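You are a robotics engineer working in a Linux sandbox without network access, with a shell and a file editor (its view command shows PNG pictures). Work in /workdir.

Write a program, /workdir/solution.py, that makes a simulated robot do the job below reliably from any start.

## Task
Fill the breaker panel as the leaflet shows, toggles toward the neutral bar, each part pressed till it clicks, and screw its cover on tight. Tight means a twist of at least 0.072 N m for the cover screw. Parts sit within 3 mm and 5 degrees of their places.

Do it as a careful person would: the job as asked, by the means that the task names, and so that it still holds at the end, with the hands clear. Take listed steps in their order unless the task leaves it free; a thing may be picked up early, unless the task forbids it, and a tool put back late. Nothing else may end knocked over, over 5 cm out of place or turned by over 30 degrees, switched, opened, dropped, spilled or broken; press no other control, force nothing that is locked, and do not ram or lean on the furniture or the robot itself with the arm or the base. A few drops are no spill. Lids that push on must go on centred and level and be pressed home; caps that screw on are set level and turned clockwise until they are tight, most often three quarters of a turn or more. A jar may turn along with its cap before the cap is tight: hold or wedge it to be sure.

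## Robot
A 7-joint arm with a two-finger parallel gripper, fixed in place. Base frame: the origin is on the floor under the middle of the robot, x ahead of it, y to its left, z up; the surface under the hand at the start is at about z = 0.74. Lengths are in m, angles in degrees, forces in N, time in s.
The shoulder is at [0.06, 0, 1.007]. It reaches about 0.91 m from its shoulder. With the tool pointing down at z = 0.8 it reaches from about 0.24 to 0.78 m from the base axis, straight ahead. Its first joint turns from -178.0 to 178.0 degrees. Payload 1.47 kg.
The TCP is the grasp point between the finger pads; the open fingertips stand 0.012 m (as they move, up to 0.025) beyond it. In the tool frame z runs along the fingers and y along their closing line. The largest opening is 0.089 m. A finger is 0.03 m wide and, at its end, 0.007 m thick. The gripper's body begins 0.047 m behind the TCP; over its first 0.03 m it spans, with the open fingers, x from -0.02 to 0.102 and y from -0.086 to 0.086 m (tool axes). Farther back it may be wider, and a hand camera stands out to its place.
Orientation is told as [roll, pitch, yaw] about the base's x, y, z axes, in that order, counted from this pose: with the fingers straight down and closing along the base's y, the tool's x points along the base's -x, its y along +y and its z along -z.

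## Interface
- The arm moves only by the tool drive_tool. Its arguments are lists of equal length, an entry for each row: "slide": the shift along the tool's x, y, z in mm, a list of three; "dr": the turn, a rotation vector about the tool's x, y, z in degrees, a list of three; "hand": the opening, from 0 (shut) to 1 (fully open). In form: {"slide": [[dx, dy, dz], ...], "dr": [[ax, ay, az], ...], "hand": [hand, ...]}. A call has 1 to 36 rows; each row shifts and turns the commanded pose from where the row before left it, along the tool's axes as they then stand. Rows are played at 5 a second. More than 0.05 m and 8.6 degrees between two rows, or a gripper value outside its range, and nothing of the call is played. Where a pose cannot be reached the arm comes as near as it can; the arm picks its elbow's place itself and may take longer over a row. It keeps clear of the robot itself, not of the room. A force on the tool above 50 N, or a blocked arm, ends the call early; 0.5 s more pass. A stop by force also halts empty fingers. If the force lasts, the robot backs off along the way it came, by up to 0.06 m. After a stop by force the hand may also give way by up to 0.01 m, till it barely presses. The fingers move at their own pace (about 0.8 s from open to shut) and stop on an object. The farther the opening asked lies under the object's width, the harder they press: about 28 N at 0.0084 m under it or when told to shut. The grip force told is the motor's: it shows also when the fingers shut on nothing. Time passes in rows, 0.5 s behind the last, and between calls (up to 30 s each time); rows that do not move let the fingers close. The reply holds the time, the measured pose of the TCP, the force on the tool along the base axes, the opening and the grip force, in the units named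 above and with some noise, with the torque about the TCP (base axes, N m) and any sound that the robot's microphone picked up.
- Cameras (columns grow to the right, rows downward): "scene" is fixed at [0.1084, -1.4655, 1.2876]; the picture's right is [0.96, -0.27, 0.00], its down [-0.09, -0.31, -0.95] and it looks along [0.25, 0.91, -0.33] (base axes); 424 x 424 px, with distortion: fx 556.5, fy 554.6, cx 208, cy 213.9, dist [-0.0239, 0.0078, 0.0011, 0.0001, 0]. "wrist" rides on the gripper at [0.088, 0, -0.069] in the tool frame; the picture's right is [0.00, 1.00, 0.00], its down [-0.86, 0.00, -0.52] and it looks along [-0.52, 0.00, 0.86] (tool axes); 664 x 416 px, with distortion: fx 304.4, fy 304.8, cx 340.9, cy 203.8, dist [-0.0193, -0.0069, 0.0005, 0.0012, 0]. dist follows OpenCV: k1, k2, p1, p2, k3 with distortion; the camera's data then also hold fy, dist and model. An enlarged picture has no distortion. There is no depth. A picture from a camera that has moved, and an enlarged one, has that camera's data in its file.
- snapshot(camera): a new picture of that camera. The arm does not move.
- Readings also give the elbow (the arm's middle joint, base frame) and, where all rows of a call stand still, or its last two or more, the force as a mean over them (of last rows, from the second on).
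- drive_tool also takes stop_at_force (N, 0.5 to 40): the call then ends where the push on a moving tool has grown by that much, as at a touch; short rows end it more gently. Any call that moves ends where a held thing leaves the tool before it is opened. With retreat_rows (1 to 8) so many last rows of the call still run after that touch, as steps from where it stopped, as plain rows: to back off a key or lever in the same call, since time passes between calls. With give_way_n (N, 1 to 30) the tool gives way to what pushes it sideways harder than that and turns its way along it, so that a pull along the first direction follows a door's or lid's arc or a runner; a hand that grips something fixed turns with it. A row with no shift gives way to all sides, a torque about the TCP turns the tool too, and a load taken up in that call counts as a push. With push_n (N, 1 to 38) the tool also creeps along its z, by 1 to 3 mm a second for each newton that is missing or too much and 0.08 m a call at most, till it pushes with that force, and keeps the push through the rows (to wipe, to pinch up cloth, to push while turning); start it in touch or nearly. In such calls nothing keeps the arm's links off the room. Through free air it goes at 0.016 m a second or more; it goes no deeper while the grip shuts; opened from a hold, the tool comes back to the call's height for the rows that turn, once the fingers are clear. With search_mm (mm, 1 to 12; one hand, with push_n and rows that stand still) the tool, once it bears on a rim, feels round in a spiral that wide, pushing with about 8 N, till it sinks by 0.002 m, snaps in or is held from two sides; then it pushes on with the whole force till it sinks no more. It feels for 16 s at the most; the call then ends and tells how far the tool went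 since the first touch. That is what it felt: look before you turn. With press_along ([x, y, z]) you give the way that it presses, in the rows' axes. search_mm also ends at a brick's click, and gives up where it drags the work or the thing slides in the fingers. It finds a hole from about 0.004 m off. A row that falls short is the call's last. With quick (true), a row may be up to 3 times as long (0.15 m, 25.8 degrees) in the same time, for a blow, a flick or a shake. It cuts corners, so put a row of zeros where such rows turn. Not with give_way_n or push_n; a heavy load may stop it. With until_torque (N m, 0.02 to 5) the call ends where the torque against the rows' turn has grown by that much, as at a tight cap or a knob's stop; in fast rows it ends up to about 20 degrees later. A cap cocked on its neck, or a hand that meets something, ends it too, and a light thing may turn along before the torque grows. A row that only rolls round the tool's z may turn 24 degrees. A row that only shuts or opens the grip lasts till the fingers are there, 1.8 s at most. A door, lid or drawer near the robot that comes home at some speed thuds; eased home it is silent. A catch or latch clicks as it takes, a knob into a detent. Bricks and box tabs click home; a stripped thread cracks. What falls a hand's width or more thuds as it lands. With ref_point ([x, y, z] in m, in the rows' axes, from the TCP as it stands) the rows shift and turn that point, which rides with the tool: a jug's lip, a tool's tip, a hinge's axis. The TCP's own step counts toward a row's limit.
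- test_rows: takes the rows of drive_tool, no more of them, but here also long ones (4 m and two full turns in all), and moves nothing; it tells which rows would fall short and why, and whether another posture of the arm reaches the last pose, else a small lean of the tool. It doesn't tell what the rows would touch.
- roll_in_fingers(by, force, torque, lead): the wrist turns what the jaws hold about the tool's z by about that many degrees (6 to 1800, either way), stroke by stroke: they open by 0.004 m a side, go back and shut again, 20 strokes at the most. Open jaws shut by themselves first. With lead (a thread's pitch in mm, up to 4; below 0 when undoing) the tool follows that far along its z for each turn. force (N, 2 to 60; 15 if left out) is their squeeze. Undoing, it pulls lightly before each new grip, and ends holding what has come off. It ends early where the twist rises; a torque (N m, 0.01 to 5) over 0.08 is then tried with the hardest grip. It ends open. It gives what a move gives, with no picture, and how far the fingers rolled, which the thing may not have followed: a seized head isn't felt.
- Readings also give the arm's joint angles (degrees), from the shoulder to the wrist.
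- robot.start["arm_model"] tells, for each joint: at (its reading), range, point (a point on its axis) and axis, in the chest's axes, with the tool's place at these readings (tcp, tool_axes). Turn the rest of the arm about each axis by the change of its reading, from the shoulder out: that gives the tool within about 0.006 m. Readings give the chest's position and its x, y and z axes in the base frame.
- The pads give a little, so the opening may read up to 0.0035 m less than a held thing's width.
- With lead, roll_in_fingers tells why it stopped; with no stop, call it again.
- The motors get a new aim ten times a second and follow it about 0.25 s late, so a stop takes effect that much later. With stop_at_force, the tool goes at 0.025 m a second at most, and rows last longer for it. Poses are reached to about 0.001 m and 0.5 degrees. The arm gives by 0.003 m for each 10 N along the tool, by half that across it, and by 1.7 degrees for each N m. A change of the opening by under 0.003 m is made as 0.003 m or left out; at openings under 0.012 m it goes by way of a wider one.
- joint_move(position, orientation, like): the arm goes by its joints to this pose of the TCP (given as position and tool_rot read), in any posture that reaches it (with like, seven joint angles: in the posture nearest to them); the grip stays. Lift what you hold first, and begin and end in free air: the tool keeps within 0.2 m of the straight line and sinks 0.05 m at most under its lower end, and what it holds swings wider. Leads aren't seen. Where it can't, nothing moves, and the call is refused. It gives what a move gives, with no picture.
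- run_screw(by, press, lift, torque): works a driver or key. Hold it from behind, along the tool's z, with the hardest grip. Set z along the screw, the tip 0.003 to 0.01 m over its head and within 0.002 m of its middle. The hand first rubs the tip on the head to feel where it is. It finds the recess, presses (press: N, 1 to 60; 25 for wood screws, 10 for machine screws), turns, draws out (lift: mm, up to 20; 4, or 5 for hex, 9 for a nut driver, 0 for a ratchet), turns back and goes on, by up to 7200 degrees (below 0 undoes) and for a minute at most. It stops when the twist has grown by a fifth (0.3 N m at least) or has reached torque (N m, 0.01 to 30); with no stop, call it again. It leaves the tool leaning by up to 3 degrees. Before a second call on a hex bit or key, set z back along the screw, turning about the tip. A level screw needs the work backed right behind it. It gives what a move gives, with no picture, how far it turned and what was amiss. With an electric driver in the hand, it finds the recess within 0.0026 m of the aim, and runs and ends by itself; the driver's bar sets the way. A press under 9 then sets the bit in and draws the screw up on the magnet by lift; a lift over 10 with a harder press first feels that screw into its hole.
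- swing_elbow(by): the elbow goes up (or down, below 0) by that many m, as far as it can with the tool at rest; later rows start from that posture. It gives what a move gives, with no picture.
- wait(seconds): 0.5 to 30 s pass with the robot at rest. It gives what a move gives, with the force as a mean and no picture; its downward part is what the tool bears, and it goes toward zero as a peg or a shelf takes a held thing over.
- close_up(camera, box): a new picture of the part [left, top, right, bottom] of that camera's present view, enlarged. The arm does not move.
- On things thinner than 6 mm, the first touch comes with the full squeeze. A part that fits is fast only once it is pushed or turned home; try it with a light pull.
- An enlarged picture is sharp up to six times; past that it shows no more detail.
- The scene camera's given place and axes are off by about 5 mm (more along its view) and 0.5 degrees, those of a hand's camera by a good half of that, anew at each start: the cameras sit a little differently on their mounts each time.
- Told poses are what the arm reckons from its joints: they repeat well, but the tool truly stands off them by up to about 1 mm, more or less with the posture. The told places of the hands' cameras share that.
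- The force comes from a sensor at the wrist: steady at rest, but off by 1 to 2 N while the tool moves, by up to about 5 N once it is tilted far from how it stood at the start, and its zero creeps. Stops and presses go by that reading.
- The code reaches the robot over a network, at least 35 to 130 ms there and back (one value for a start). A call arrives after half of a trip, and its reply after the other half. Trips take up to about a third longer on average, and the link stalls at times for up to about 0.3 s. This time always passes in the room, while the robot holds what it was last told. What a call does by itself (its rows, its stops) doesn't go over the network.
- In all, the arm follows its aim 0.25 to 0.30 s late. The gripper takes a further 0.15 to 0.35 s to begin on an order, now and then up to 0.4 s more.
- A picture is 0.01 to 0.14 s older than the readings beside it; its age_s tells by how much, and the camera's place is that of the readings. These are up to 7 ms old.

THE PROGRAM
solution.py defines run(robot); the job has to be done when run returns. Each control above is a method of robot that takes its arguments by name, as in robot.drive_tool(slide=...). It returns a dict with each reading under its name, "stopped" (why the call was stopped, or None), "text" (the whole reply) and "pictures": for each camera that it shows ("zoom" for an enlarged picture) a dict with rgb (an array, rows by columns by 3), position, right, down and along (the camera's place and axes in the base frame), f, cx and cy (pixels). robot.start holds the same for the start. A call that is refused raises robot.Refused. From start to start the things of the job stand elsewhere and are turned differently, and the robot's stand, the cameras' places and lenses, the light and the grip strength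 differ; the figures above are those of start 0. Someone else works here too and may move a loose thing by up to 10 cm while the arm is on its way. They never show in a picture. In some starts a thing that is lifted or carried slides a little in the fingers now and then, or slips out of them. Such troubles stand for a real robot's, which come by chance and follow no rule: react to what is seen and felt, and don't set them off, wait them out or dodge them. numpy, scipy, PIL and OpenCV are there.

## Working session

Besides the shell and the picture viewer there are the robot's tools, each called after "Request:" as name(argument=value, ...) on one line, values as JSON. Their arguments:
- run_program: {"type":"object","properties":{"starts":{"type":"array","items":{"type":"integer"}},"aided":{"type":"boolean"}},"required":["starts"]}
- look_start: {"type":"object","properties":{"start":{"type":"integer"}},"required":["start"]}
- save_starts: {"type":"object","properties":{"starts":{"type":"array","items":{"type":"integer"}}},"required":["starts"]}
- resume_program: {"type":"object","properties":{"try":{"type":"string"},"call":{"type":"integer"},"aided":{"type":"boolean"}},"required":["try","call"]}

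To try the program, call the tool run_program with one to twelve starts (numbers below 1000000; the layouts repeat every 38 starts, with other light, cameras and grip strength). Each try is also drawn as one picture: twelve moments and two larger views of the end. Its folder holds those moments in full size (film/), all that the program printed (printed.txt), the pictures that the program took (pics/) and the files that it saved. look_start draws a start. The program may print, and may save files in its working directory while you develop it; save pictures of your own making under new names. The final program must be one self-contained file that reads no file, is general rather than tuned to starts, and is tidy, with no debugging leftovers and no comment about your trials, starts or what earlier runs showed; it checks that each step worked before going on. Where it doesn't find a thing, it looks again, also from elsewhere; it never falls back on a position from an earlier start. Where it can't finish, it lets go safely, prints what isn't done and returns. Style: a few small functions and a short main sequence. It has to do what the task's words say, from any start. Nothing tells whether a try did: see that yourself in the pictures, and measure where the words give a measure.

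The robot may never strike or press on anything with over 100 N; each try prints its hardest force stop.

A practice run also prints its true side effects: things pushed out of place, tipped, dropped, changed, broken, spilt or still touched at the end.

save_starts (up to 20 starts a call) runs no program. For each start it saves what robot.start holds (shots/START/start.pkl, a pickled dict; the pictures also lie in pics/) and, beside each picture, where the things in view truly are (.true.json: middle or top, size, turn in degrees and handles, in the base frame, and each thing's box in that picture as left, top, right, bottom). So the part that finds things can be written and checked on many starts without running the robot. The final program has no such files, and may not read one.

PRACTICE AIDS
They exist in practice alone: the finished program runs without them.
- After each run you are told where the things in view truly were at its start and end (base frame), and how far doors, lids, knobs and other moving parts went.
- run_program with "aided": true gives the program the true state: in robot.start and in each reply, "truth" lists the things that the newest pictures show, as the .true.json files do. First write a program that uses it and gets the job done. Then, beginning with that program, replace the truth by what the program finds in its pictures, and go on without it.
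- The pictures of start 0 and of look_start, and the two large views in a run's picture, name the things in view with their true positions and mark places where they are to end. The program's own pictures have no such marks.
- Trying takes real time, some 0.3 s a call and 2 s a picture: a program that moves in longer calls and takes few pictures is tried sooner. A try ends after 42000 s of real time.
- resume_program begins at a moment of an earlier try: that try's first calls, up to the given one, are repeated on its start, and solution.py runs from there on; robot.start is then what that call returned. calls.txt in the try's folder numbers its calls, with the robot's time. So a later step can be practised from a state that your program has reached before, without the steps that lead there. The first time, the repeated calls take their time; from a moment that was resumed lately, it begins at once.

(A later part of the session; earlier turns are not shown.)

```bash
cd /workdir; cat src/c_vision.py
```

```text
# ---------------------------------------------------------------- pictures

def ramp(values, none, full):
    return np.clip((values - none) / (full - none), 0, 1)


def blurred(image, spread):
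    return cv2.GaussianBlur(image, (0, 0), spread)


def without_lines(image, length):
    """What stands out over the rows and columns of an image that run on for that length."""
    opened = [cv2.morphologyEx(image, cv2.MORPH_OPEN, np.ones(size, np.uint8)) for size in ((1, length), (length, 1))]
    return image - np.maximum(*opened)


def told_pose(picture):
    return frame(np.multiply(picture["position"], 1000), picture["down"], picture["along"])


class View:
    """A picture of the wrist camera; fix corrects the camera's told place."""

    def __init__(self, picture, fix, hand):
        self.told, self.fix, self.hand = told_pose(picture), fix, hand
        self.f, self.centre = picture["f"], np.array([picture["cx"], picture["cy"]])
        self.rgb = np.ascontiguousarray(picture["rgb"], np.float32)
        self.smooth = blurred(self.rgb, 0.9)
        self.light = blurred((self.rgb / 255) ** 2, 0.9)
        self.size = np.array(self.rgb.shape[1::-1])

    @property
    def pose(self):
        return self.told @ self.fix

    @property
    def eye(self):
        return self.pose[:3, 3]

    def pixels(self, points):
        p = at(inv(self.pose), points)
        return p[..., :2] / np.maximum(p[..., 2:], 1) * self.f + self.centre

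    def ground(self, pixels, z):
        """Where the rays through the pixels meet the level z."""
        flat = (np.asarray(pixels, float) - self.centre) / self.f
        rays = np.concatenate([flat, np.ones_like(flat[..., :1])], -1) @ self.pose[:3, :3].T
        return self.eye + rays * (z - self.eye[2]) / np.minimum(rays[..., 2:], -1e-3)

    def scale(self, points):
        """Pixels to a millimetre there."""
        return self.f / at(inv(self.pose), points)[..., 2]

    def cover(self, things, margin=0, above=0):
        """Mask of the pixels that the things take up, without their parts that end under a level."""
        mask = np.zeros(self.rgb.shape[:2], np.uint8)
        for thing in things:
            for solid in thing.shape.solids:
                points = at(thing.pose, solid.points)
                points = points[at(inv(self.pose), points)[:, 2] > 12]
                if len(points) and points[:, 2].max() > above:
                    hull = cv2.convexHull(self.pixels(points).round().astype(np.int32))
                    cv2.fillConvexPoly(mask, hull, 1)
                    if margin:
                        width = 2 * margin * self.scale(points.mean(0))
                        cv2.polylines(mask, [hull], True, 1, int(np.clip(width, 1, 200)))
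        return mask > 0

    def free(self):
        """Mask of the pixels that the fingers leave free."""
        return ~self.cover([self.hand], 1.5)

    def tones(self):
        """For each colour a picture of how surely a pixel has it, judged against the table's wood."""
        red, green, blue = np.log(self.smooth + 12).transpose(2, 0, 1)
        wood = (np.abs(red - green - 0.2) < 0.12) & (np.abs(green - blue - 0.35) < 0.16)
        wood_red, wood_yellow = (np.median(c[wood]) if wood.mean() > 0.1 else usual
                                 for c, usual in ((red - green, 0.18), (green - blue, 0.3)))
        redder, yellower = red - green - wood_red, green - blue - wood_yellow
        light = green - np.percentile(green[self.free], 85)
        tones = {"red": ramp(redder, 0.15, 0.3) * ramp(yellower - 0.4 * redder, -0.05, -0.15),
                 "blue": ramp(yellower, -0.45, -0.6),
                 "green": ramp(redder, -0.35, -0.5) * ramp(yellower, -0.3, -0.15)}
        plain = np.clip(1 - sum(tones.values()), 0, 1)
        grey = ramp(yellower, -0.1, -0.17) * plain
        tones["dark"] = np.maximum(grey * ramp(light, -0.4, -0.6), plain * ramp(light, -1.1, -1.4))
        tones["white"] = grey * ramp(light, -0.7, -0.45)
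        tones["wood"] = np.clip(1 - sum(tones.values()), 0, 1)
        return {name: tone * self.free for name, tone in tones.items()}

    def sample(self, image, pixels):
        grid = np.asarray(pixels, np.float32)
        flat = grid.reshape(len(grid), -1, 2)
        values = cv2.remap(np.asarray(image, np.float32), flat, None, cv2.INTER_LINEAR)
        return values.reshape(grid.shape[:-1] + np.shape(image)[2:])

    def sees(self, points, things=()):
        if not len(points):
            return np.zeros(0, bool)
        seen = self.sample(self.free, self.pixels(points)) > 0.99
        for thing in things:
            back = inv(thing.pose)
            seen &= ~thing.shape.hides(at(back, points).reshape(-1, 3), at(back, self.eye)).reshape(seen.shape)
        return seen


def edge_pieces(view, thing, others):
    """The visible pieces of a thing's outline, in its own frame."""
    lines = thing.shape.outline(at(inv(thing.pose), view.eye))
    middles, halves, _ = pieces(lines, 7)
    seen = view.sees(at(thing.pose, middles), [thing, *others])
    return middles[seen], halves[seen]


def edges_near(view, middles, halves, span):
    """The edge within span of each piece: its pixel, the direction across it, and its strength up to 1."""
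    pixels = view.pixels(middles)
    along = view.pixels(middles + halves) - pixels
    across = along[:, ::-1] * [1, -1] / (np.linalg.norm(along, axis=1, keepdims=True) + 1e-9)
    scale = view.scale(middles.mean(0))
    stride = max(0.5, scale / 8)
    count = int(np.ceil(span * scale / stride))
    offsets = np.arange(-count - 3, count + 4) * stride
    grid = (pixels[:, None, None] + along[:, None, None] * np.linspace(-0.8, 0.8, 7)[:, None]
            + across[:, None, None] * offsets[:, None, None])
    colours = view.sample(view.light, grid).mean(2)
    step = np.linalg.norm(colours[:, 4:] - colours[:, :-4], axis=2)
    low, peak, high = step[:, :-2], step[:, 1:-1], step[:, 2:]
    contrast = (peak >= np.maximum(low, high)) * peak / (colours[:, 3:-3].mean(2) + 0.02)
    places = offsets[3:-3] + stride * np.clip((high - low) / (4 * peak - 2 * low - 2 * high + 1e-9), -0.5, 0.5)
    best = np.arange(len(pixels)), (np.sqrt(contrast) * np.exp(-0.5 * (places / offsets[-2]) ** 2)).argmax(1)
    return pixels + across * places[best][:, None], across, ramp(contrast[best], 0, 0.45)


def edge_quality(views, thing, others=(), span=0.8):
    """The share of a thing's visible outline that the pictures bear out."""
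    shares = []
    for view in views:
        middles, halves = edge_pieces(view, thing, others)
        if len(middles) >= 6:
            shares += list(edges_near(view, at(thing.pose, middles), halves @ thing.pose[:3, :3].T, span)[2])
    return np.mean(shares) if shares else 0.0


def fit(thing, views, slack, others=(), spans=(4, 2, 1), axes=np.eye(4)):
    """Moves a thing till its outline lies on the pictures' edges, and tells how well it does.

    slack tells how far it may shift along and turn about the axes.
    """
    slack, first = np.array(slack, float), thing.moved(np.eye(4))
    loose, x = np.nonzero(slack)[0], np.zeros(6)

    def apply(values):
        x[loose] = values
        thing.pose = first.nudged(x, axes).pose

    def misfit(values):
        apply(values)
        parts = [((view.pixels(at(thing.pose, middles)) - found) * across).sum(1) * weight
                 for view, middles, found, across, weight in matches]
        return np.concatenate(parts + [values / slack[loose]])

    for span in spans:
        matches = []
        for view in views:
            middles, halves = edge_pieces(view, thing, others)
            if len(middles) >= 6:
                found, across, strength = edges_near(view, at(thing.pose, middles), halves @ thing.pose[:3, :3].T, span)
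                matches.append((view, middles, found, across, strength / view.scale(thing.middle) / (0.3 * span)))
        apply(least_squares(misfit, x[loose], loss="cauchy", x_scale=slack[loose], max_nfev=15).x)
    return edge_quality(views, thing, others)


def refit(thing, views, slack, others=(), axes=np.eye(4)):
    """Like fit, from several first guesses; the farther it moves the thing, the better that has to fit."""
    best, most = thing, -1.0
    for steps in itertools.product(*[(0, -1, 1) if extent > 2 else (0,) for extent in slack]):
        guess = thing.nudged(np.multiply(steps, slack), axes)
        fit(guess, views, slack, others, (2, 1, 0.6), axes)
        score = edge_quality(views, guess, others, 0.5) - 0.006 * np.hypot(*gap(guess.pose, thing.pose))
        if score > most:
            best, most = guess, score
    thing.pose = best.pose
    return edge_quality(views, thing, others)


ON_TABLE = (10, 10, 0, 0, 0, 10)


def likeness_at(view, thing, maps, zoom, reach):
    """Slides a drawing of the thing over the maps; gives the best likeness and the shift in pixels."""
    eye = at(inv(thing.pose), view.eye)
    pad = int(np.clip(1.5 * thing.shape.radius * view.scale(thing.middle) * zoom, 8, 80)) + 4
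    corner = (view.pixels(thing.middle) * zoom).round().astype(int) - pad
    drawing = np.zeros((2 * pad + 1, 2 * pad + 1, 2), np.float32)
    for solid in sorted(thing.shape.solids, key=lambda s: -np.linalg.norm(s.corners.mean(0) - eye)):
        outline = (view.pixels(at(thing.pose, solid.corners)) * zoom - corner) * 16
        cv2.fillConvexPoly(drawing, cv2.convexHull(outline.astype(np.int32)), (not solid.dark, solid.dark), shift=4)
    halo = cv2.dilate(drawing.max(2), np.ones((7, 7)))[..., None]
    side = 2 * (pad + reach) + 1
    window = cv2.warpAffine(maps, np.c_[np.eye(2), reach - corner], (side, side))
    scores = (cv2.matchTemplate(window, drawing, cv2.TM_CCORR)
              - cv2.matchTemplate(np.maximum(window, 0), halo - drawing, cv2.TM_CCORR) * 0.6)
    _, best, _, where = cv2.minMaxLoc(scores / (drawing.sum() + 1))
    return best, (np.array(where) - reach) / zoom


def match(view, guess, mask, reach, headings):
    """Turns a guess by each of the headings and slides it; gives the thing that fits best, and its likeness."""
    zoom = min(1.0, 28 / guess.shape.radius / view.scale(guess.middle))
    maps = (1.4 * np.dstack([view.tones[KINDS[guess.kind].colour], view.tones["dark"]]) - 0.4) * mask[..., None]
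    maps = cv2.warpAffine(blurred(maps, 0.4 / zoom), np.eye(2, 3) * zoom,
                          (view.size * zoom).astype(int))
    guesses = [guess.turned(angle) for angle in headings]
    for keep, step in ((4, 4), (2, 2), (1, 0)):
        found = []
        for thing in guesses:
            likeness, offset = likeness_at(view, thing, maps, zoom, int(reach * view.scale(guess.middle) * zoom) + 2)
            middle = view.ground(view.pixels(thing.middle) + offset, thing.middle[2])
            found.append((thing.moved(shift(*middle - thing.middle)), likeness))
        found, reach = sorted(found, key=lambda pair: -pair[1])[:keep], reach / 3
        guesses = [thing.turned(side * step) for thing, _ in found for side in (-1, 0, 1)]
    return found[0]


def blobs(view, mask, least):
    """Patches of the mask of at least so many square millimetres: their areas and places on the table."""
    _, _, stats, middles = cv2.connectedComponentsWithStats(mask.astype(np.uint8))
    for area, middle in zip(stats[1:, cv2.CC_STAT_AREA], middles[1:]):
        place = view.ground(middle, TABLE + 12)
        if area >= least * view.scale(place) ** 2:
            yield area / view.scale(place) ** 2, place - 12 * UP


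def spot(views, kind, others, table, near=None):
    """The best thing of a kind that the views show on the table among the others, or None."""
    shape, colour, rests = KINDS[kind]
    masks = [view.free & view.cover([table]) & ~view.cover(others, 2) for view in views]
    seeds = [(area, place, view, mask) for view, mask in zip(views, masks)
             for area, place in blobs(view, (view.tones[colour] > 0.5) & mask, shape.radius ** 2 / 10)]
    seeds.sort(key=lambda seed: -seed[0] if near is None else np.linalg.norm(seed[1] - near) - seed[0] / 30)
    best, most = None, 1.6
    for _, place, view, mask in seeds[:6]:
        for rest in rests:
            thing, likeness = match(view, resting(kind, rest, place), mask, 0.7 * shape.radius, range(0, 360, 12))
            if likeness > 0.2:
                quality = fit(thing, views, ON_TABLE, others, spans=(5, 3, 1.5))
                if likeness + 2 * quality > most:
                    best, most = thing, likeness + 2 * quality
        if most > 2.2:
            break
    return best


def ripple(view, bar):
    """How plainly the view shows the row of studs where the bar has it."""
    ys = np.arange(-48, 48, 0.5)
    points = at(bar.pose, [[[x, y, z] for y in ys] for x in (-2, 0, 2) for z in (9, 10.5)])
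    greys = view.sample(np.log(view.smooth + 30), view.pixels(points))
    waves = [np.abs(np.exp(2j * np.pi * ys / pitch) @ greys) / len(ys) for pitch in (12, 6)]
    return np.linalg.norm(waves, axis=(0, 2)).mean()


def rolled_by_studs(view, bar, others):
    """Of the ways that a bar can lie along its line, the one that the view bears out."""
    line = frame([0, 0, 0], bar.pose[:3, 1], UP)
    options = [resting("bar", line @ turn(y=roll), [*bar.middle[:2], TABLE]) for roll in (0, 90, -90, 180)]
    for option in options:
        fit(option, [view], (4, 4, 0, 0, 0, 2), others)
    return options[np.argmax([ripple(view, option) for option in options[:3]] + [0.06])]


def leaflet_in(view, panel):
    """The leaflet that stands behind the panel."""
    guess = Thing("leaflet", LEAFLET, panel.pose @ shift(180, 20))
    leaflet, _ = match(view, guess, view.free & ~view.cover([panel]), 90, range(-12, 13, 4))
    return leaflet if fit(leaflet, [view], ON_TABLE, [panel], spans=(12, 6, 3, 1.5)) > 0.6 else None


def table_in(views, panel):
    """The part of the table top that was seen, as the room over it."""
    chart = Chart(panel.pose, (-450, 400), (-750, 750), 4.0)
    wood = chart.draw(views, lambda view: view.tones["wood"])[0] > 0.5
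    corners = chart.points[ndimage.binary_opening(wood, np.ones((16, 16)))]
    corners = corners[ConvexHull(corners[:, :2]).vertices]
    return Thing("table", Shape([Solid(np.vstack([corners, corners + 30 * UP]))]), np.eye(4))


def inset(table, points):
    """How far each point lies inside the table's edge."""
    sides = table.shape.planes[np.abs(table.shape.planes[:, 2]) < 0.5]
    return -(points @ sides[:, :3].T + sides[:, 3]).max(1)


def clutter_in(views, panel, known, table):
    """Whatever else lies on the table, as rows of blocks that are about as high as they are wide."""
    def busy(view):
        grey = np.log(view.smooth[..., 1] + 40)
        return (np.abs(grey - blurred(grey, 2)) > 0.028) & ~view.cover(known, 8)

    chart = Chart(shift(z=8) @ panel.pose, (-450, 400), (-750, 750), 1.5)
    mask = chart.draw(views, busy)[0] > 0.5
    mask[mask] = inset(table, chart.points[mask]) > 10
    patches, count = ndimage.label(ndimage.binary_closing(mask, np.ones((7, 7))))
    for number in range(1, count + 1):
        points = chart.points[patches == number]
        along = np.linalg.svd(points - points.mean(0), full_matrices=False)[2][0]
        pose = frame([*points.mean(0)[:2], TABLE], along, UP)
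        x, y, _ = at(inv(pose), points).T
        if np.ptp(y) > 40 and np.ptp(x) > 14:
            slices = [np.abs(y - middle) < 11 for middle in np.arange(y.min() + 10, y.max() + 10, 20)]
            yield Thing("clutter", Shape([cuboid((x[s].min() - 1, x[s].max() + 1), (y[s].min() - 1, y[s].max() + 1),
                                                 (0, np.clip(np.ptp(x[s]), 18, 32))) for s in slices]), pose)


def specks(chart, views, others, margin, above=0):
    """How much each cell of a chart stands out from the lines and areas around it."""
    total, count = np.zeros(chart.points.shape[:2]), np.zeros(chart.points.shape[:2])
    lines = [np.ones(size, np.uint8) for size in ((1, int(10 / chart.cell) * 2 + 1), (int(10 / chart.cell) * 2 + 1, 1))]
    for view in views:
        pixels = view.pixels(chart.points)
        image = view.sample(np.log(view.smooth[..., 2] + 30), pixels)
        opened = np.maximum(*[cv2.morphologyEx(image, cv2.MORPH_OPEN, line) for line in lines])
        closed = np.minimum(*[cv2.morphologyEx(image, cv2.MORPH_CLOSE, line) for line in lines])
        seen = view.sample(view.free & ~view.cover(others, margin, above), pixels) > 0.99
        total, count = total + seen * (closed - opened), count + seen
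    return total / np.maximum(count, 1)


def screws_in(views, panel, known, table):
    """The specks on the table that may be screws, the plainest first."""
    chart = Chart(shift(z=4) @ panel.pose, (-300, 300), (-750, 750), 1.5)
    scores = blurred(specks(chart, views, known, 8), 2)
    peaks = (scores == ndimage.maximum_filter(scores, 11)) & (scores > 0.12)
    places = chart.points[peaks][np.argsort(-scores[peaks])] - 4 * UP
    return [resting("screw", LYING, place)
            for place in places[inset(table, places) > 5][:5]]


def screw_near(views, guess, panel):
    """The screw that lies near a guess, found by its rough look and then by its outline; or None."""
    chart, roughness = Chart(frame(guess.middle, panel.pose[:3, 1], UP), (-27, 27), (-27, 27), 0.33), 0
    for view in views:
        image = view.sample(np.log(view.rgb[..., 2] + 40), view.pixels(chart.points))
        rough = blurred(np.abs(blurred(image, 0.7) - blurred(image, 3)), 1.5)
        roughness += np.sqrt(without_lines(rough, 61))
    patches = [(rectangle((-14, 14), (-9, 9), 0), (0, 0, 0)), (rectangle((4.5, 9), (-4.8, 4.8), 0), (1, 1, 1)),
               (rectangle((-9, 5), (-2.8, 2.8), 0), (1, 1, 1))]
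    pose, likeness = chart.match(np.dstack([roughness] * 3), patches, range(0, 360, 10))
    screw = resting("screw", frame([0, 0, 0], pose[:3, 1], UP) @ LYING, [*pose[:2, 3], guess.lowest])
    return screw if likeness > 0.6 and refit(screw, views, (1, 1, 0, 0, 0, 6), [panel]) > 0.5 else None


class Chart:
    """A level grid of cells for views from above; rows run along its frame's y, columns along x."""

    def __init__(self, pose, x, y, cell):
        self.pose, self.cell = pose @ shift(x[0], y[0]), cell
        xs, ys = np.meshgrid(np.arange(0, x[1] - x[0], cell), np.arange(0, y[1] - y[0], cell))
        self.points = at(self.pose, np.dstack([xs, ys, 0 * xs]))

    def cells(self, points):
        return at(inv(self.pose), points)[..., :2] / self.cell

    def draw(self, views, image_of):
        """Takes each cell from the view that looks most steeply onto it; also tells which were seen."""
        chart, nearest = None, np.full(self.points.shape[:2], np.inf)
        for view in views:
            pixels = view.pixels(self.points)
            values = view.sample(image_of(view), pixels)
            off = np.linalg.norm((self.points - view.eye)[..., :2], axis=2)
            take = (view.sample(view.free, pixels) > 0.99) & (off < nearest)
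            chart = np.zeros_like(values) if chart is None else chart
            chart[take], nearest[take] = values[take], off[take]
        return chart, np.isfinite(nearest)

    def match(self, image, patches, headings):
        """The pose and likeness where a drawing of coloured patches, the first the largest, fits best."""
        middle, best = patches[0][0].mean(0) * [1, 1, 0], (None, -1.0)
        half = np.ceil(np.ptp(patches[0][0], axis=0)[:2] / 2 / self.cell).astype(int)
        drawing = np.zeros((2 * half[1] + 1, 2 * half[0] + 1, 3), np.float32)
        drawing[:] = patches[0][1]
        for corners, colour in patches[1:]:
            outline = ((corners - middle)[:, :2] / self.cell + half) * 16
            cv2.fillConvexPoly(drawing, outline.round().astype(np.int32), colour, shift=4)
        side = int(np.hypot(*image.shape[:2]))
        for angle in headings:
            warp = cv2.getRotationMatrix2D((image.shape[1] / 2, image.shape[0] / 2), float(angle), 1)
            warp[:, 2] += (side - np.array(image.shape[1::-1])) / 2
            turned = cv2.warpAffine(image, warp, (side, side))
            _, likeness, _, corner = cv2.minMaxLoc(cv2.matchTemplate(turned, drawing, cv2.TM_CCOEFF_NORMED))
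            if likeness > best[1]:
                x, y = cv2.invertAffineTransform(warp) @ [*(corner + half), 1] * self.cell
                best = self.pose @ shift(x, y) @ turn(z=angle) @ shift(*-middle), likeness
        return best


def panel_in(view, near=None):
    """The panel's pose by its row of copper contacts, or None."""
    if near is None:
        chart, headings = Chart(shift(z=TABLE + SOCKET), (100, 850), (-600, 700), 3.0), range(0, 180, 4)
    else:
        chart, headings = Chart(near @ shift(z=SOCKET), (-70, 70), (-135, 135), 1.0), range(-6, 7, 2)
    image, _ = chart.draw([view], lambda v: v.smooth)
    warmth = np.clip(image[..., :1] - image[..., 2:], 0, None).repeat(3, axis=2)
    patches = [(rectangle((-33, 33), (-92, 92), 0), (0, 0, 0))] + [(c, (1, 1, 1)) for c in CONTACTS]
    pose, likeness = chart.match(warmth, patches, headings)
    if likeness < 0.55:
        return None
    trough, bare = (view.sample(view.smooth, view.pixels(at(pose, [[x, y, 17] for y in range(-40, 41, 10)]))).mean()
                    for x in (TROUGH, -TROUGH))
    return shift(z=-SOCKET) @ pose @ turn(z=180 if near is None and trough > bare else 0)


def calibrate(panel, views):
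    """Fits the panel's pose and the camera's true place to the views; tells the misfit that is left."""
    marks = np.vstack([rectangle((-30, 30), (-85, 85), SOCKET), [[0, POST, RIM], [0, -POST, RIM]]])
    first, sightings = panel.pose, []
    for view in views:
        seen = Thing("panel", PANEL, panel_in(view, first))
        if seen.pose is not None and fit(seen, [view], (5, 5, 8, 1, 1, 2), spans=(3, 2, 1, 0.6)) > 0.85:
            sightings.append((view, view.pixels(at(seen.pose, marks))))
    if len(sightings) < 4:
        return np.inf

    def misfit(x):
        panel.pose = first @ motion([*x[:3], 0, 0, x[3]])
        views[0].fix[:] = motion(x[4:])
        parts = [(view.pixels(at(panel.pose, marks)) - pixels).ravel() / view.scale(panel.middle)
                 for view, pixels in sightings]
        return np.concatenate(parts + [0.6 * x[2:3], 0.6 * x[4:] / [2, 2, 4, 0.3, 0.3, 0.3]])

    return np.sqrt(np.mean(misfit(least_squares(misfit, np.zeros(10)).x) ** 2))
```

```bash
cd /workdir; cat src/d_arm.py src/e_bench.py
```

```text
# ---------------------------------------------------------------- the arm

class Kinematics:
    """The arm's joints, from the model that the robot tells."""

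    def __init__(self, start):
        model = start["arm_model"]
        chest = shift(*np.multiply(start["chest position"], 1000))
        chest[:3, :3] = np.transpose(start["chest axes"])
        self.zero = np.radians(model["at"])
        self.low, self.high = np.radians(model["range"]).T + [[0.06], [-0.06]]
        self.points = at(chest, np.multiply(model["point"], 1000))
        self.axes = np.array([unit(chest[:3, :3] @ axis) for axis in model["axis"]])
        self.tool = chest @ frame(np.multiply(model["tcp"], 1000), *model["tool_axes"][1:])

    def forward(self, joints):
        """The tool's pose, and a point and the direction of each joint's axis."""
        T, points, axes = np.eye(4), np.zeros((7, 3)), np.zeros((7, 3))
        for i, change in enumerate(joints - self.zero):
            points[i], axes[i] = at(T, self.points[i]), T[:3, :3] @ self.axes[i]
            T[:3, :3] = T[:3, :3] @ cv2.Rodrigues(self.axes[i] * change)[0]
            T[:3, 3] = points[i] - T[:3, :3] @ self.points[i]
        return T @ self.tool, points, axes

    def follow(self, goal, joints, relax=0):
        """The joint angles near the given ones that reach the goal, or None."""
        rest = joints
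        for step in range(relax + 20):
            T, points, axes = self.forward(joints)
            error = np.r_[(goal - T)[:3, 3] / 250, cv2.Rodrigues(goal[:3, :3] @ T[:3, :3].T)[0].ravel()]
            if step >= relax and np.abs(error).max() < 1e-3:
                return joints
            J = np.vstack([cross(axes, T[:3, 3] - points).T / 250, axes.T])
            back = J.T @ inv(J @ J.T + (2e-4 + 0.02 * error @ error) * np.eye(6))
            change = back @ error + (step < relax) * 0.4 * (np.eye(7) - back @ J) @ (rest - joints)
            joints = np.clip(joints + change / max(1, 2 * np.abs(change).max()), self.low, self.high)
        return None

    def posture(self, goal):
        """Joint angles that reach the goal with the elbow up, or None."""
        wrist = at(goal, [0, 0, -247]) - self.points[0]
        if np.linalg.norm(wrist) > 720:
            return None
        swing = np.arctan2(wrist[1], wrist[0])
        side = np.array([-np.sin(swing), np.cos(swing), 0])
        roll = np.arctan2(-goal[:3, 0] @ side, -goal[:3, 1] @ side)
        for last in (roll, -roll) if abs(roll) > 2.2 else (roll,):
            joints = self.follow(goal, np.array([swing, 0, 0, 1.7, 0, 1.6, np.clip(last, -2.8, 2.8)]), relax=6)
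            if joints is not None:
                return joints
        return None

    def ways_up(self, joints):
        """Ever longer series of postures that take the hand up and away from where a posture has it."""
        pose, shoulder = self.forward(joints)[0], self.points[0]
        way = shoulder + 450 * unit((pose[:3, 3] - shoulder) * [1, 1, 0]) + 100 * UP - pose[:3, 3]
        raised = [self.follow(shift(*share * way) @ pose, joints) for share in (0.2, 0.5)]
        raised = [posture for posture in raised if posture is not None]
        tucked = np.array([joints[0], -0.3, 0, 1.5, 0, 1.8, joints[6]])
        return [[]] + [[posture] for posture in raised] + [raised[-1:] + [tucked]]


def rows_through(start, poses):
    """The rows of drive_tool that lead through the poses, and the pose where they end."""
    rows = {"slide": [], "dr": []}
    for goal in poses:
        step = inv(start) @ goal
        rows["slide"].append(step[:3, 3].round(1).tolist())
        rows["dr"].append(rotvec(step).round(1).tolist())
        start = start @ shift(*rows["slide"][-1]) @ turn(*rows["dr"][-1])
    return rows, start


class Arm:
    """The robot's moves; aim is the commanded pose, pose the measured one, load a held thing in the tool frame."""

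    def __init__(self, robot):
        self.robot, self.kinematics, self.load = robot, Kinematics(robot.start), None
        self.read(robot.start)
        self.aim, self.opening = self.pose, self.width

    def read(self, reply):
        self.pose = shift(*np.multiply(reply["position"], 1000))
        self.pose[:3, :3] = Rotation.from_euler("xyz", reply["tool_rot"], degrees=True).as_matrix() @ DOWN[:3, :3]
        self.width, self.joints = 1000 * reply["grip_width"], np.radians(reply["joint angles"])
        self.force, self.moment = np.array(reply.get("mean force", reply["force"])), np.array(reply["moment"])
        self.stopped, self.text = reply["stopped"], reply["text"]
        if self.load and (self.width < 3 or "left the tool" in self.text):
            lost, self.load, self.aim = self.load, None, self.pose
            raise Trouble(f"the {lost.kind} part has slipped out")

    def drive(self, poses, **options):
        """Goes through the poses, a row for each; tells why it was stopped, if it was."""
        for first in range(0, len(poses), 36):
            rows, self.aim = rows_through(self.aim, poses[first:first + 36])
            hand = [min(1.0, self.opening / 89)] * len(rows["dr"])
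            self.read(self.robot.drive_tool(**rows, hand=hand, **options))
            if self.stopped:
                self.aim = self.pose
                break
        return self.stopped

    def move(self, goal, step=30.0, **options):
        return self.drive(between(self.aim, goal, step), **options)

    def reaches(self, poses):
        """Whether the robot finds that it gets through the poses."""
        rows, _ = rows_through(self.aim, poses[::-(len(poses) // 36 + 1)][::-1])
        return "every row is in reach" in self.robot.test_rows(**rows, hand=[0] * len(rows["dr"]))

    def grip(self, opening):
        self.opening = opening
        self.drive([self.aim] * 2)

    def jump(self, joints):
        """Goes to a posture by the joints; tells whether the robot was willing to."""
        goal = self.kinematics.forward(joints)[0]
        angles = Rotation.from_matrix((goal @ DOWN)[:3, :3]).as_euler("xyz", degrees=True)
        try:
            self.read(self.robot.joint_move(position=(goal[:3, 3] / 1000).tolist(), orientation=angles.tolist(),
                                            like=np.degrees(joints).tolist()))
        except self.robot.Refused:
            return False
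        self.aim = goal
        return self.arrived()

    def arrived(self):
        there = not self.stopped and np.hypot(*gap(self.pose, self.aim)) < 6
        if not there:
            self.aim = self.pose
        if self.stopped:
            raise Trouble(f"the arm was stopped: {self.stopped}")
        return there

    def movers(self, pose):
        return [hand_at(pose, self.width)] + ([self.load.moved(pose)] if self.load else [])

    def room(self, joints, obstacles):
        """The least gap that the hand, its load and the wrist keep in a posture."""
        pose, points, _ = self.kinematics.forward(joints)
        movers = self.movers(pose) + [Thing("wrist", WRIST, shift(*points[5]))]
        return min(clearance(mover, obstacles) for mover in movers)

    def way_is_clear(self, stops, obstacles):
        margin = min(15.0, self.room(stops[0], obstacles) - 2, self.room(stops[-1], obstacles) - 2)
        for first, last in zip(stops, stops[1:]):
            count = 2 + int(np.abs(last - first) @ [20, 20, 10, 15, 8, 8, 4])
            if any(self.room(joints, obstacles) < margin for joints in np.linspace(first, last, count)[1:]):
                return False
        return True

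    def swing(self, joints, obstacles):
        """Goes to a posture by the joints, on the lowest way that is clear; tells whether it got there."""
        ways = itertools.product(*[enumerate(self.kinematics.ways_up(end)) for end in (self.joints, joints)])
        for (_, up), (_, down) in sorted(ways, key=lambda way: way[0][0] + way[1][0]):
            stops = up + down[::-1] + [joints]
            if self.way_is_clear([self.joints] + stops, obstacles):
                return all(self.jump(stop) for stop in stops)
        return False

    def raised(self, pose, level):
        """The tool's pose straight over a pose, with all that it moves that far over the table at least."""
        return shift(z=max(0, TABLE + level - min(mover.lowest for mover in self.movers(pose)))) @ pose

    def low_ways(self, goal):
        """Level ways from over where the tool is to over the goal, the lowest and shortest first."""
        short = (heading(goal[:3, 1]) - heading(self.aim[:3, 1]) + 180) % 360 - 180
        for level, spin in itertools.product((40, 70, 100, 140, 300), (short, short - np.copysign(360, short))):
            first, last = self.raised(self.aim, level), self.raised(goal, level)
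            way = last[:3, 3] - first[:3, 3]
            for before, after in ((0, 1), (0, 0), (1, 0)):
                begin, end = shift(*before * way) @ first, shift(*-after * way) @ last
                yield [first] + between(first, begin, 30) + between(begin, end, 30, spin) + between(end, last, 30)

    def glide(self, goals, obstacles):
        """Goes by rows to over the first of the goals, on a way from which it gets to all; tells whether it did."""
        for way in self.low_ways(goals[0]):
            movers = (mover for pose in way for mover in self.movers(pose))
            if all(clearance(mover, obstacles, 12) >= 12 for mover in movers) and self.reaches(way + goals):
                self.drive(between(self.aim, way[0], 15) + way)
                return self.arrived()
        return False

    def travel(self, joints, obstacles):
        """Takes the tool to where a posture has it."""
        if self.swing(joints, obstacles):
            return
        goal = self.kinematics.forward(joints)[0]
        if self.glide([goal], obstacles):
            self.move(goal)
            return
        self.glide([frame(self.raised(self.aim, 150)[:3, 3], self.aim[:3, 1], -UP)], obstacles)
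        if not self.swing(joints, obstacles):
            raise Trouble("no clear way for the arm")


# ---------------------------------------------------------------- looking

STAND = Thing("stand", Shape([cuboid((-200, 150), 130, (0, 750)), cuboid((-30, 150), 90, (750, 1060))]), np.eye(4))


class Bench:
    """The arm, its camera, and all that is known to be on the table."""

    def __init__(self, robot):
        self.robot, self.arm, self.fix = robot, Arm(robot), np.eye(4)
        self.lens = robot.start["pictures"]["wrist"]
        self.mounts = [inv(self.arm.pose) @ told_pose(self.lens)]
        self.panel, self.before, self.table, self.fixed, self.loose = None, None, None, [STAND], []
        self.wanted, self.surveys, self.taken_at = ["cover", *LEAFLET_ORDER, "bar"], 0, None

    @property
    def mount(self):
        """The camera's told pose in the tool frame."""
        return np.mean(self.mounts, axis=0)

    def obstacles(self, but=None):
        return [thing for thing in self.fixed + self.loose if thing is not but]

    @contextlib.contextmanager
    def without(self, thing):
        loose, self.loose = self.loose, [other for other in self.loose if other is not thing]
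        try:
            yield
        finally:
            self.loose = loose

    def hover(self, pose, away):
        """Goes to the place away from a pose, in a posture from which the arm gets to the pose."""
        kinematics = self.arm.kinematics
        joints = kinematics.posture(pose)
        joints = None if joints is None else kinematics.follow(away(pose), joints)
        if joints is None:
            raise Trouble("the place is out of reach")
        self.arm.travel(joints, self.obstacles())

    def picture(self, target=None, half=None):
        """A picture of all that lies within half of the target, or of the whole view."""
        size = np.array(self.lens["rgb"].shape[1::-1])
        low, high = np.zeros(2), size
        if target is not None:
            seen = at(inv(self.arm.pose @ self.mount @ self.fix), target)
            middle = self.lens["f"] * seen[:2] / seen[2] + [self.lens["cx"], self.lens["cy"]]
            span = size * np.clip(self.lens["f"] * half / seen[2] / size[1], 0.08, 0.5)
            low = np.clip(middle - span, 0, size - 2 * span)
            high = low + 2 * span
        picture = self.robot.close_up(camera="wrist", box=np.r_[low, high].round().astype(int).tolist())["pictures"]["zoom"]
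        self.mounts.append(inv(self.arm.pose) @ told_pose(picture))
        return View(picture, self.fix, hand_at(told_pose(picture) @ inv(self.mount), self.arm.width))

    def viewpoints(self, target, distance, bearing, lean):
        """Tool poses that see the target in the free part of the picture, the best first.

        The camera sits on the side of the hand that bearing gives and looks down, leaning by lean toward the hand.
        """
        outward = turn(z=heading(target - self.arm.kinematics.points[0]))
        sight = self.mount @ turn(x=13) @ shift(z=distance)
        options = itertools.product((0, 12, -12, 24, 36, 48), (0, 20, -20, 45, -45, 90, -90, 180))
        for tilt, spin in sorted(options, key=lambda option: 2 * abs(option[0]) + abs(option[1])):
            axes = outward @ turn(y=-tilt) @ inv(outward) @ turn(z=bearing + spin) @ turn(y=lean)
            yield shift(*target) @ axes @ frame([0, 0, 0], [-1, 0, 0], -UP) @ inv(sight)

    def look(self, target, half, distance, bearing=None, lean=0, aside=(0, 0, 0)):
        """Takes the camera over the target, or that far aside of it, for a picture of it."""
        bearing = heading(self.arm.pose[:3, 0]) if bearing is None else bearing
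        for pose in self.viewpoints(target + aside, distance, bearing, lean):
            joints = self.arm.kinematics.posture(pose)
            if joints is not None and self.arm.room(joints, self.obstacles()) > 25:
                self.arm.travel(joints, self.obstacles())
                return self.picture(target, half)
        raise Trouble("no place to look from")

    def look_twice(self, target, half, distance, lean=20):
        """Two pictures of the target from different sides."""
        outward = heading(target - self.arm.kinematics.points[0])
        side = np.copysign(50, np.cross(turn(z=outward)[:3, 0], self.arm.pose[:3, 0])[2])
        return [self.look(target, half, distance, outward + angle, lean) for angle in (side, -side)]


def panel_views(bench):
    """Pictures of the panel from all round, always from the same places."""
    pose = bench.panel.pose
    bench.arm.grip(89)
    return [bench.look(at(pose, [0, 0, 20]), 125, distance, heading(pose[:3, 0]) + side, lean, aside * pose[:3, 1])
            for side, distance, lean, aside in ((90, 230, 28, 0), (0, 250, 0, 110), (0, 250, 0, -110),
                                                (0, 250, -22, 0), (-90, 330, -12, 0), (-90, 230, 28, 0))]


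def find_panel(bench):
    """Finds the panel, and learns the camera's true place from several views of it."""
    pose = panel_in(bench.picture())
    for bearing in (0, -45, 45):
        if pose is None:
            pose = panel_in(bench.look(at(turn(z=bearing), [520, 0, TABLE]), 400, 480, bearing))
    if pose is None:
        raise Trouble("the panel is not in sight")
    panel = bench.panel = Thing("panel", PANEL, pose)
    behind = Thing("leaflet", Shape([cuboid((200, 500), 330, (0, 280))]), pose)
    bench.fixed = [STAND, panel, behind]
    bench.before = panel_views(bench)
    if calibrate(panel, bench.before) > 0.8:
        raise Trouble("the views of the panel do not agree")
    view = bench.look(at(pose, [200, 20, 30]), 190, 400, heading(pose[:3, 0]), -20)
    bench.fixed[2] = leaflet_in(view, panel) or behind


def survey(bench):
    """Looks over the whole table, each time from other places, and notes what lies where."""
    pose, (far, aside) = bench.panel.pose, ((140, 0), (170, 50), (110, -50))[bench.surveys % 3]
    bench.surveys += 1
    bench.arm.grip(0)
    views = [bench.look(at(pose, [x, y + aside, 10]), 150, 420, heading(pose[:3, 0]))
             for x, y in ((-120, 350), (far, 350), (far, -30), (-120, -30), (-120, -410), (far, -410))]
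    bench.table, bench.loose = bench.table or table_in(views, bench.panel), []
    for kind in bench.wanted:
        bench.loose += filter(None, [spot(views, kind, bench.obstacles(), bench.table)])
    bench.loose += clutter_in(views, bench.panel, bench.obstacles(), bench.table)
    bench.loose += screws_in(views, bench.panel, bench.obstacles(), bench.table)
```

```bash
cd /workdir; cat src/f_handling.py
```

```text
# ---------------------------------------------------------------- taking and putting down

Grip = collections.namedtuple("Grip", "pose width flaw")
PLAY, HOVER, STEEPEST = 12.0, 75.0, 77.0
SIGHT = unit([-88, 0, 85])


def pinches(middle, across, width, depths, sides=(0,), angles=range(0, 360, 15), rolls=(0, 180), flaw=0):
    """Tool poses in a thing's frame that close across it; the first depth and the first side are the best."""
    axes = frame(middle, across, -UP if across[2] == 0 else [1, 0, 0])
    return [Grip(axes @ turn(y=angle) @ turn(z=roll) @ shift(side, 0, depth - tip_reach(width)), width,
                 flaw + abs(depth - depths[0]) + abs(side - sides[0]) / 2)
            for depth, side, angle, roll in itertools.product(depths, sides, angles, rolls)]


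def is_sound(shape, grip):
    """Whether both pads bear on the thing, and nothing else of the hand comes near it."""
    hand, tip = hand_shape(grip.width + 6), tip_reach(grip.width)
    for side in (1 - grip.width / 2, grip.width / 2 - 1):
        pad = [[x, side, tip - back] for x in range(-14, 15, 2) for back in range(1, 30, 2)]
        if 4 * np.sum(shape.distance(at(grip.pose, pad)) < 0) < 45:
            return False
    return min(shape.distance(at(grip.pose, hand.points)).min(),
               hand.distance(at(inv(grip.pose), shape.points)).min()) > 1.4


@functools.lru_cache(maxsize=None)
def grips_for(shape):
    """All the ways to hold a thing of that shape."""
    if shape is COVER:
        grips = (pinches([HANDLE, 0, 12], [1, 0, 0], 12, (6, 2, -2, -5), (0, 8, -8))
                 + pinches([HANDLE, 0, 12], [0, 1, 0], 48, (6, 2, -2, -5), (0, 6, -6), flaw=10))
    elif shape is SCREW:
        return pinches([0, 0, 0], [0, 1, 0], 9, (3, 1, -1, -3), (0, 6, -6, 11, -11), range(-200, 40, 15))
    elif shape is BAR:
        shape = Shape(BAR.solids[:1])
        grips = [grip._replace(flaw=grip.flaw + 20 * (grip.pose[1, :3] @ SIGHT) ** 8)
                 for y in (0, 15, -15, 30, -30) for across, width in (([1, 0, 0], 12), ([0, 0, 1], 16))
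                 for grip in pinches([0, y, 0], across, width, (3, -1, -5, -9), flaw=abs(y) / 5)]
    else:
        grips = (pinches([0, 0, 26], [1, 0, 0], 72, (7, 2, -2, -6), (0, 7, -7))
                 + pinches([0, 0, 53], [1, 0, 0], 38, (6, 1, -3, -7), (0, 5, -5, 10, -10), flaw=15)
                 + pinches([12, 0, 30], [0, 0, 1], 60, (7, 2, -2, -6), (0, 6, -6, 12, -12), flaw=20))
    return [grip for grip in grips if is_sound(shape, grip)]


def slant(pose):
    """How far the tool is tilted from straight down."""
    return np.degrees(np.arccos(np.clip(-pose[2, 2], -1, 1)))


def backed_off(pose):
    return pose @ shift(z=-HOVER)


def lifted(pose):
    return shift(z=HOVER) @ pose


def access(bench, pose, width, obstacles, margin):
    """The posture in which the hand works at a pose, with the ways to it from behind and above free; or None."""
    if clearance(hand_at(pose, width), [], 2) < 1.5:
        return None
    ways = between(backed_off(pose), pose, 25) + between(pose, lifted(pose), 25)
    hands = [hand_at(pose, width)] + [hand_at(stop, width + PLAY) for stop in ways]
    if any(clearance(hand, obstacles, margin, table=False) < margin for hand in hands):
        return None
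    joints = bench.arm.kinematics.posture(pose)
    if joints is None or any(bench.arm.kinematics.follow(stop, joints) is None
                             for stop in (backed_off(pose), lifted(pose), shift(z=-8) @ pose)):
        return None
    wrist = Thing("wrist", WRIST, shift(*bench.arm.kinematics.forward(joints)[1][5]))
    return joints if clearance(wrist, obstacles) > 15 else None


def usable(bench, thing, grips, rest, margin):
    """The grips, the best first, by which a thing can be taken as it lies and be put down as rest lies."""
    def level(grip):
        return all(abs(pose[2, 1]) < 0.1 and slant(pose) < STEEPEST
                   for pose in (thing.pose @ grip.pose, rest.pose @ grip.pose))

    def cost(grip):
        return grip.flaw + (slant(thing.pose @ grip.pose) ** 2 + slant(rest.pose @ grip.pose) ** 2) / 200

    for grip in sorted(filter(level, grips), key=cost):
        if (clearance(hand_at(rest.pose @ grip.pose, grip.width), [], 2) >= 1.5
                and access(bench, thing.pose @ grip.pose, grip.width, bench.obstacles(thing), margin) is not None):
            yield grip


def free_places(bench, thing):
    """Open places on the table: roomy, near, away from the table's edge and not beyond the panel, if may be."""
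    places = Chart(shift(z=TABLE + 2), (150, 700), (-600, 600), 20).points.reshape(-1, 3)
    room = np.min([other.shape.distance(at(inv(other.pose), places)) for other in bench.obstacles(thing)], 0)
    edge = inset(bench.table, places)
    reach = np.linalg.norm((places - bench.arm.kinematics.points[0])[:, :2], axis=1)
    beyond = PANEL.hides(at(inv(bench.panel.pose), places), at(inv(bench.panel.pose), [*thing.middle[:2], TABLE + 2]))
    cost = (np.abs(reach - 450) / 6 + np.linalg.norm(places - thing.middle, axis=1) / 15
            - np.minimum(room, 90) - np.minimum(edge, 150) / 2 + 40 * beyond)
    cost[np.minimum(room, edge) < thing.shape.radius + 5] = np.inf
    for _ in range(8):
        if np.isfinite(cost.min()):
            place = places[cost.argmin()]
            cost[np.linalg.norm(places - place, axis=1) < 60] = np.inf
            yield place - 2 * UP


def stagings(bench, thing, grip, rest):
    """Where a thing held by a grip can be put down turned by rest."""
    for place in free_places(bench, thing):
        outward = unit((place - bench.arm.kinematics.points[0]) * [1, 1, 0])
        staged = [resting(thing.kind, turn(z=angle) @ rest, place) for angle in range(0, 360, 30)]
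        for goal in sorted(staged, key=lambda goal: -outward @ (goal.pose @ grip.pose)[:3, :3] @ [1, 0, 3]):
            if access(bench, goal.pose @ grip.pose, grip.width, bench.obstacles(thing), 10) is not None:
                yield goal


def next_rests(thing):
    """How a thing is to be put down next on its way to standing upright."""
    if thing.shape is BAR and abs(thing.pose[2, 1]) < 0.5 and thing.pose[2, 2] < 0.5:
        return ON_SIDE
    return UPRIGHT


def ways_on(bench, thing, grips, margin):
    """Grips that bring a thing nearer to its place, each with the rest that follows (None for the place)."""
    if thing.pose[2, 2] > 0.5 or thing.shape is SCREW:
        yield from ((grip, None) for grip in usable(bench, thing, grips, thing, margin))
        return
    for rest in next_rests(thing):
        after = resting(thing.kind, rest, TABLE * UP)
        for grip in itertools.islice(usable(bench, thing, grips_for(thing.shape), after, margin), 6):
            yield grip, rest


def ways_aside(bench, thing, margin):
    for grip in itertools.islice(usable(bench, thing, grips_for(thing.shape), thing, margin), 6):
        yield grip, thing.pose


def next_move(bench, thing, grips):
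    """The grip to take a thing by, and where to put it down if it can't go to its place by one of the grips yet."""
    for grip, rest in itertools.chain(ways_on(bench, thing, grips, 5), ways_on(bench, thing, grips, 1.5),
                                      ways_aside(bench, thing, 5), ways_aside(bench, thing, 1)):
        if rest is None:
            return grip, None
        for goal in itertools.islice(stagings(bench, thing, grip, rest), 24):
            with bench.without(thing):
                if any(ways_on(bench, goal, grips, 5)):
                    return grip, goal
    raise Trouble(f"no way to take the {thing.kind} part")


def inspect(bench, old):
    """Looks closely at a loose thing; gives it as it lies now, or None."""
    others = bench.obstacles(old)
    if old.shape is SCREW:
        return screw_near(bench.look_twice(old.middle, 45, 170), old, bench.panel)
    reach = old.shape.radius + 60
    view = bench.look(old.middle, reach, 110 + 1.3 * reach)
    thing = spot([view], old.kind, others, bench.table, near=old.middle)
    return rolled_by_studs(view, thing, others) if thing and old.shape is BAR else thing


def locate(bench, kind):
    """The handiest part of a kind, as it lies now."""
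    known = [thing for thing in bench.loose if thing.kind == kind]
    if kind != "screw":
        known = sorted(known, key=lambda thing: np.linalg.norm(thing.middle[:2]) - 1000 * thing.pose[2, 2])[:1]
    for old in known:
        thing = inspect(bench, old)
        if thing:
            old.pose = thing.pose
            return old
        bench.loose.remove(old)
    raise Trouble(f"no {kind} part is in sight")


def take(bench, thing, grip):
    """Checks a thing's place from just behind the grip, and grips it."""
    arm, others = bench.arm, bench.obstacles(thing)
    arm.grip(grip.width + PLAY)
    bench.hover(thing.pose @ grip.pose, backed_off)
    view = bench.picture(thing.middle, thing.shape.radius + 10)
    slack = 1.5 if thing.shape is SCREW else 4
    if refit(thing, [view], (slack, slack, 0, 0, 0, 3), others) < 0.45:
        raise Trouble(f"the {thing.kind} part is not where it was")
    pose = thing.pose @ grip.pose
    if arm.move(shift(z=2 * (thing.shape is SCREW)) @ pose, 5, stop_at_force=5):
        raise Trouble(f"something is in the way to the {thing.kind} part")
    if thing.shape is SCREW:
        arm.move(shift(z=-5) @ pose, 1, stop_at_force=2)
    arm.grip(0)
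    if abs(arm.width - grip.width) > 3:
        raise Trouble(f"the fingers missed the {thing.kind} part")
    bench.loose.remove(thing)
    arm.load, bench.taken_at = Thing(thing.kind, thing.shape, inv(grip.pose)), pose


def carry(bench, goal):
    """Takes the load over its goal."""
    arm = bench.arm
    pose = goal @ inv(arm.load.pose)
    if not arm.glide([pose, backed_off(pose)], bench.obstacles()):
        arm.move(lifted(arm.aim), 15)
        bench.hover(pose, lifted)


def check_load(bench):
    """Sees how the load sits in the fingers; gives that view."""
    arm = bench.arm
    view = bench.picture(at(arm.pose, arm.load.middle), arm.load.shape.radius + 25)
    held = arm.load.moved(view.hand.pose)
    slack = (0, 0.3, 2.1, 0, 2, 0) if held.shape is SCREW else (4, 1, 4, 0, 6, 0)
    if refit(held, [view], slack, axes=view.hand.pose) < 0.55:
        raise Trouble(f"the {held.kind} part has shifted in the fingers")
    arm.load = held.moved(inv(view.hand.pose))
    return view


def release(bench, things, play=PLAY):
    """Opens the fingers, notes the load among the things, and backs off."""
    arm = bench.arm
    things.append(arm.load.moved(arm.pose))
    arm.load = None
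    arm.grip(arm.width + play)
    arm.move(backed_off(arm.aim), 15)
    return things[-1]


def put(bench, goal):
    """Sets the load down on the table."""
    arm = bench.arm
    carry(bench, goal.pose)
    check_load(bench)
    pose = goal.pose @ inv(arm.load.pose)
    if arm.move(shift(z=10) @ pose, 5, stop_at_force=5):
        raise Trouble(f"something is in the way of the {goal.kind} part")
    arm.move(shift(z=-3) @ pose, 1, stop_at_force=2.5)
    thing = release(bench, bench.loose)
    thing.pose = goal.pose
    return thing


def fetch(bench, kind, grips):
    """Gets a part into the hand by one of the grips, by way of the table as often as that takes."""
    thing = locate(bench, kind)
    for _ in range(5):
        grip, goal = next_move(bench, thing, grips)
        take(bench, thing, grip)
        if goal is None:
            return
        thing = put(bench, goal)
        if thing.shape is SCREW:
            bench.loose.insert(0, bench.loose.pop())
            thing = locate(bench, kind)
    raise Trouble(f"the {kind} part does not come upright")


def recover(bench):
    """Puts a load back where it was taken, and gets the hand clear."""
    arm = bench.arm
    if arm.load:
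        arm.move(lifted(arm.aim), 10)
        bench.hover(bench.taken_at, lifted)
        arm.move(shift(z=-3) @ bench.taken_at, 3, stop_at_force=3)
        release(bench, bench.loose)
    elif arm.pose[2, 3] < TABLE + 110:
        arm.grip(min(89, arm.width + PLAY))
        arm.move(backed_off(arm.aim), 10)
```

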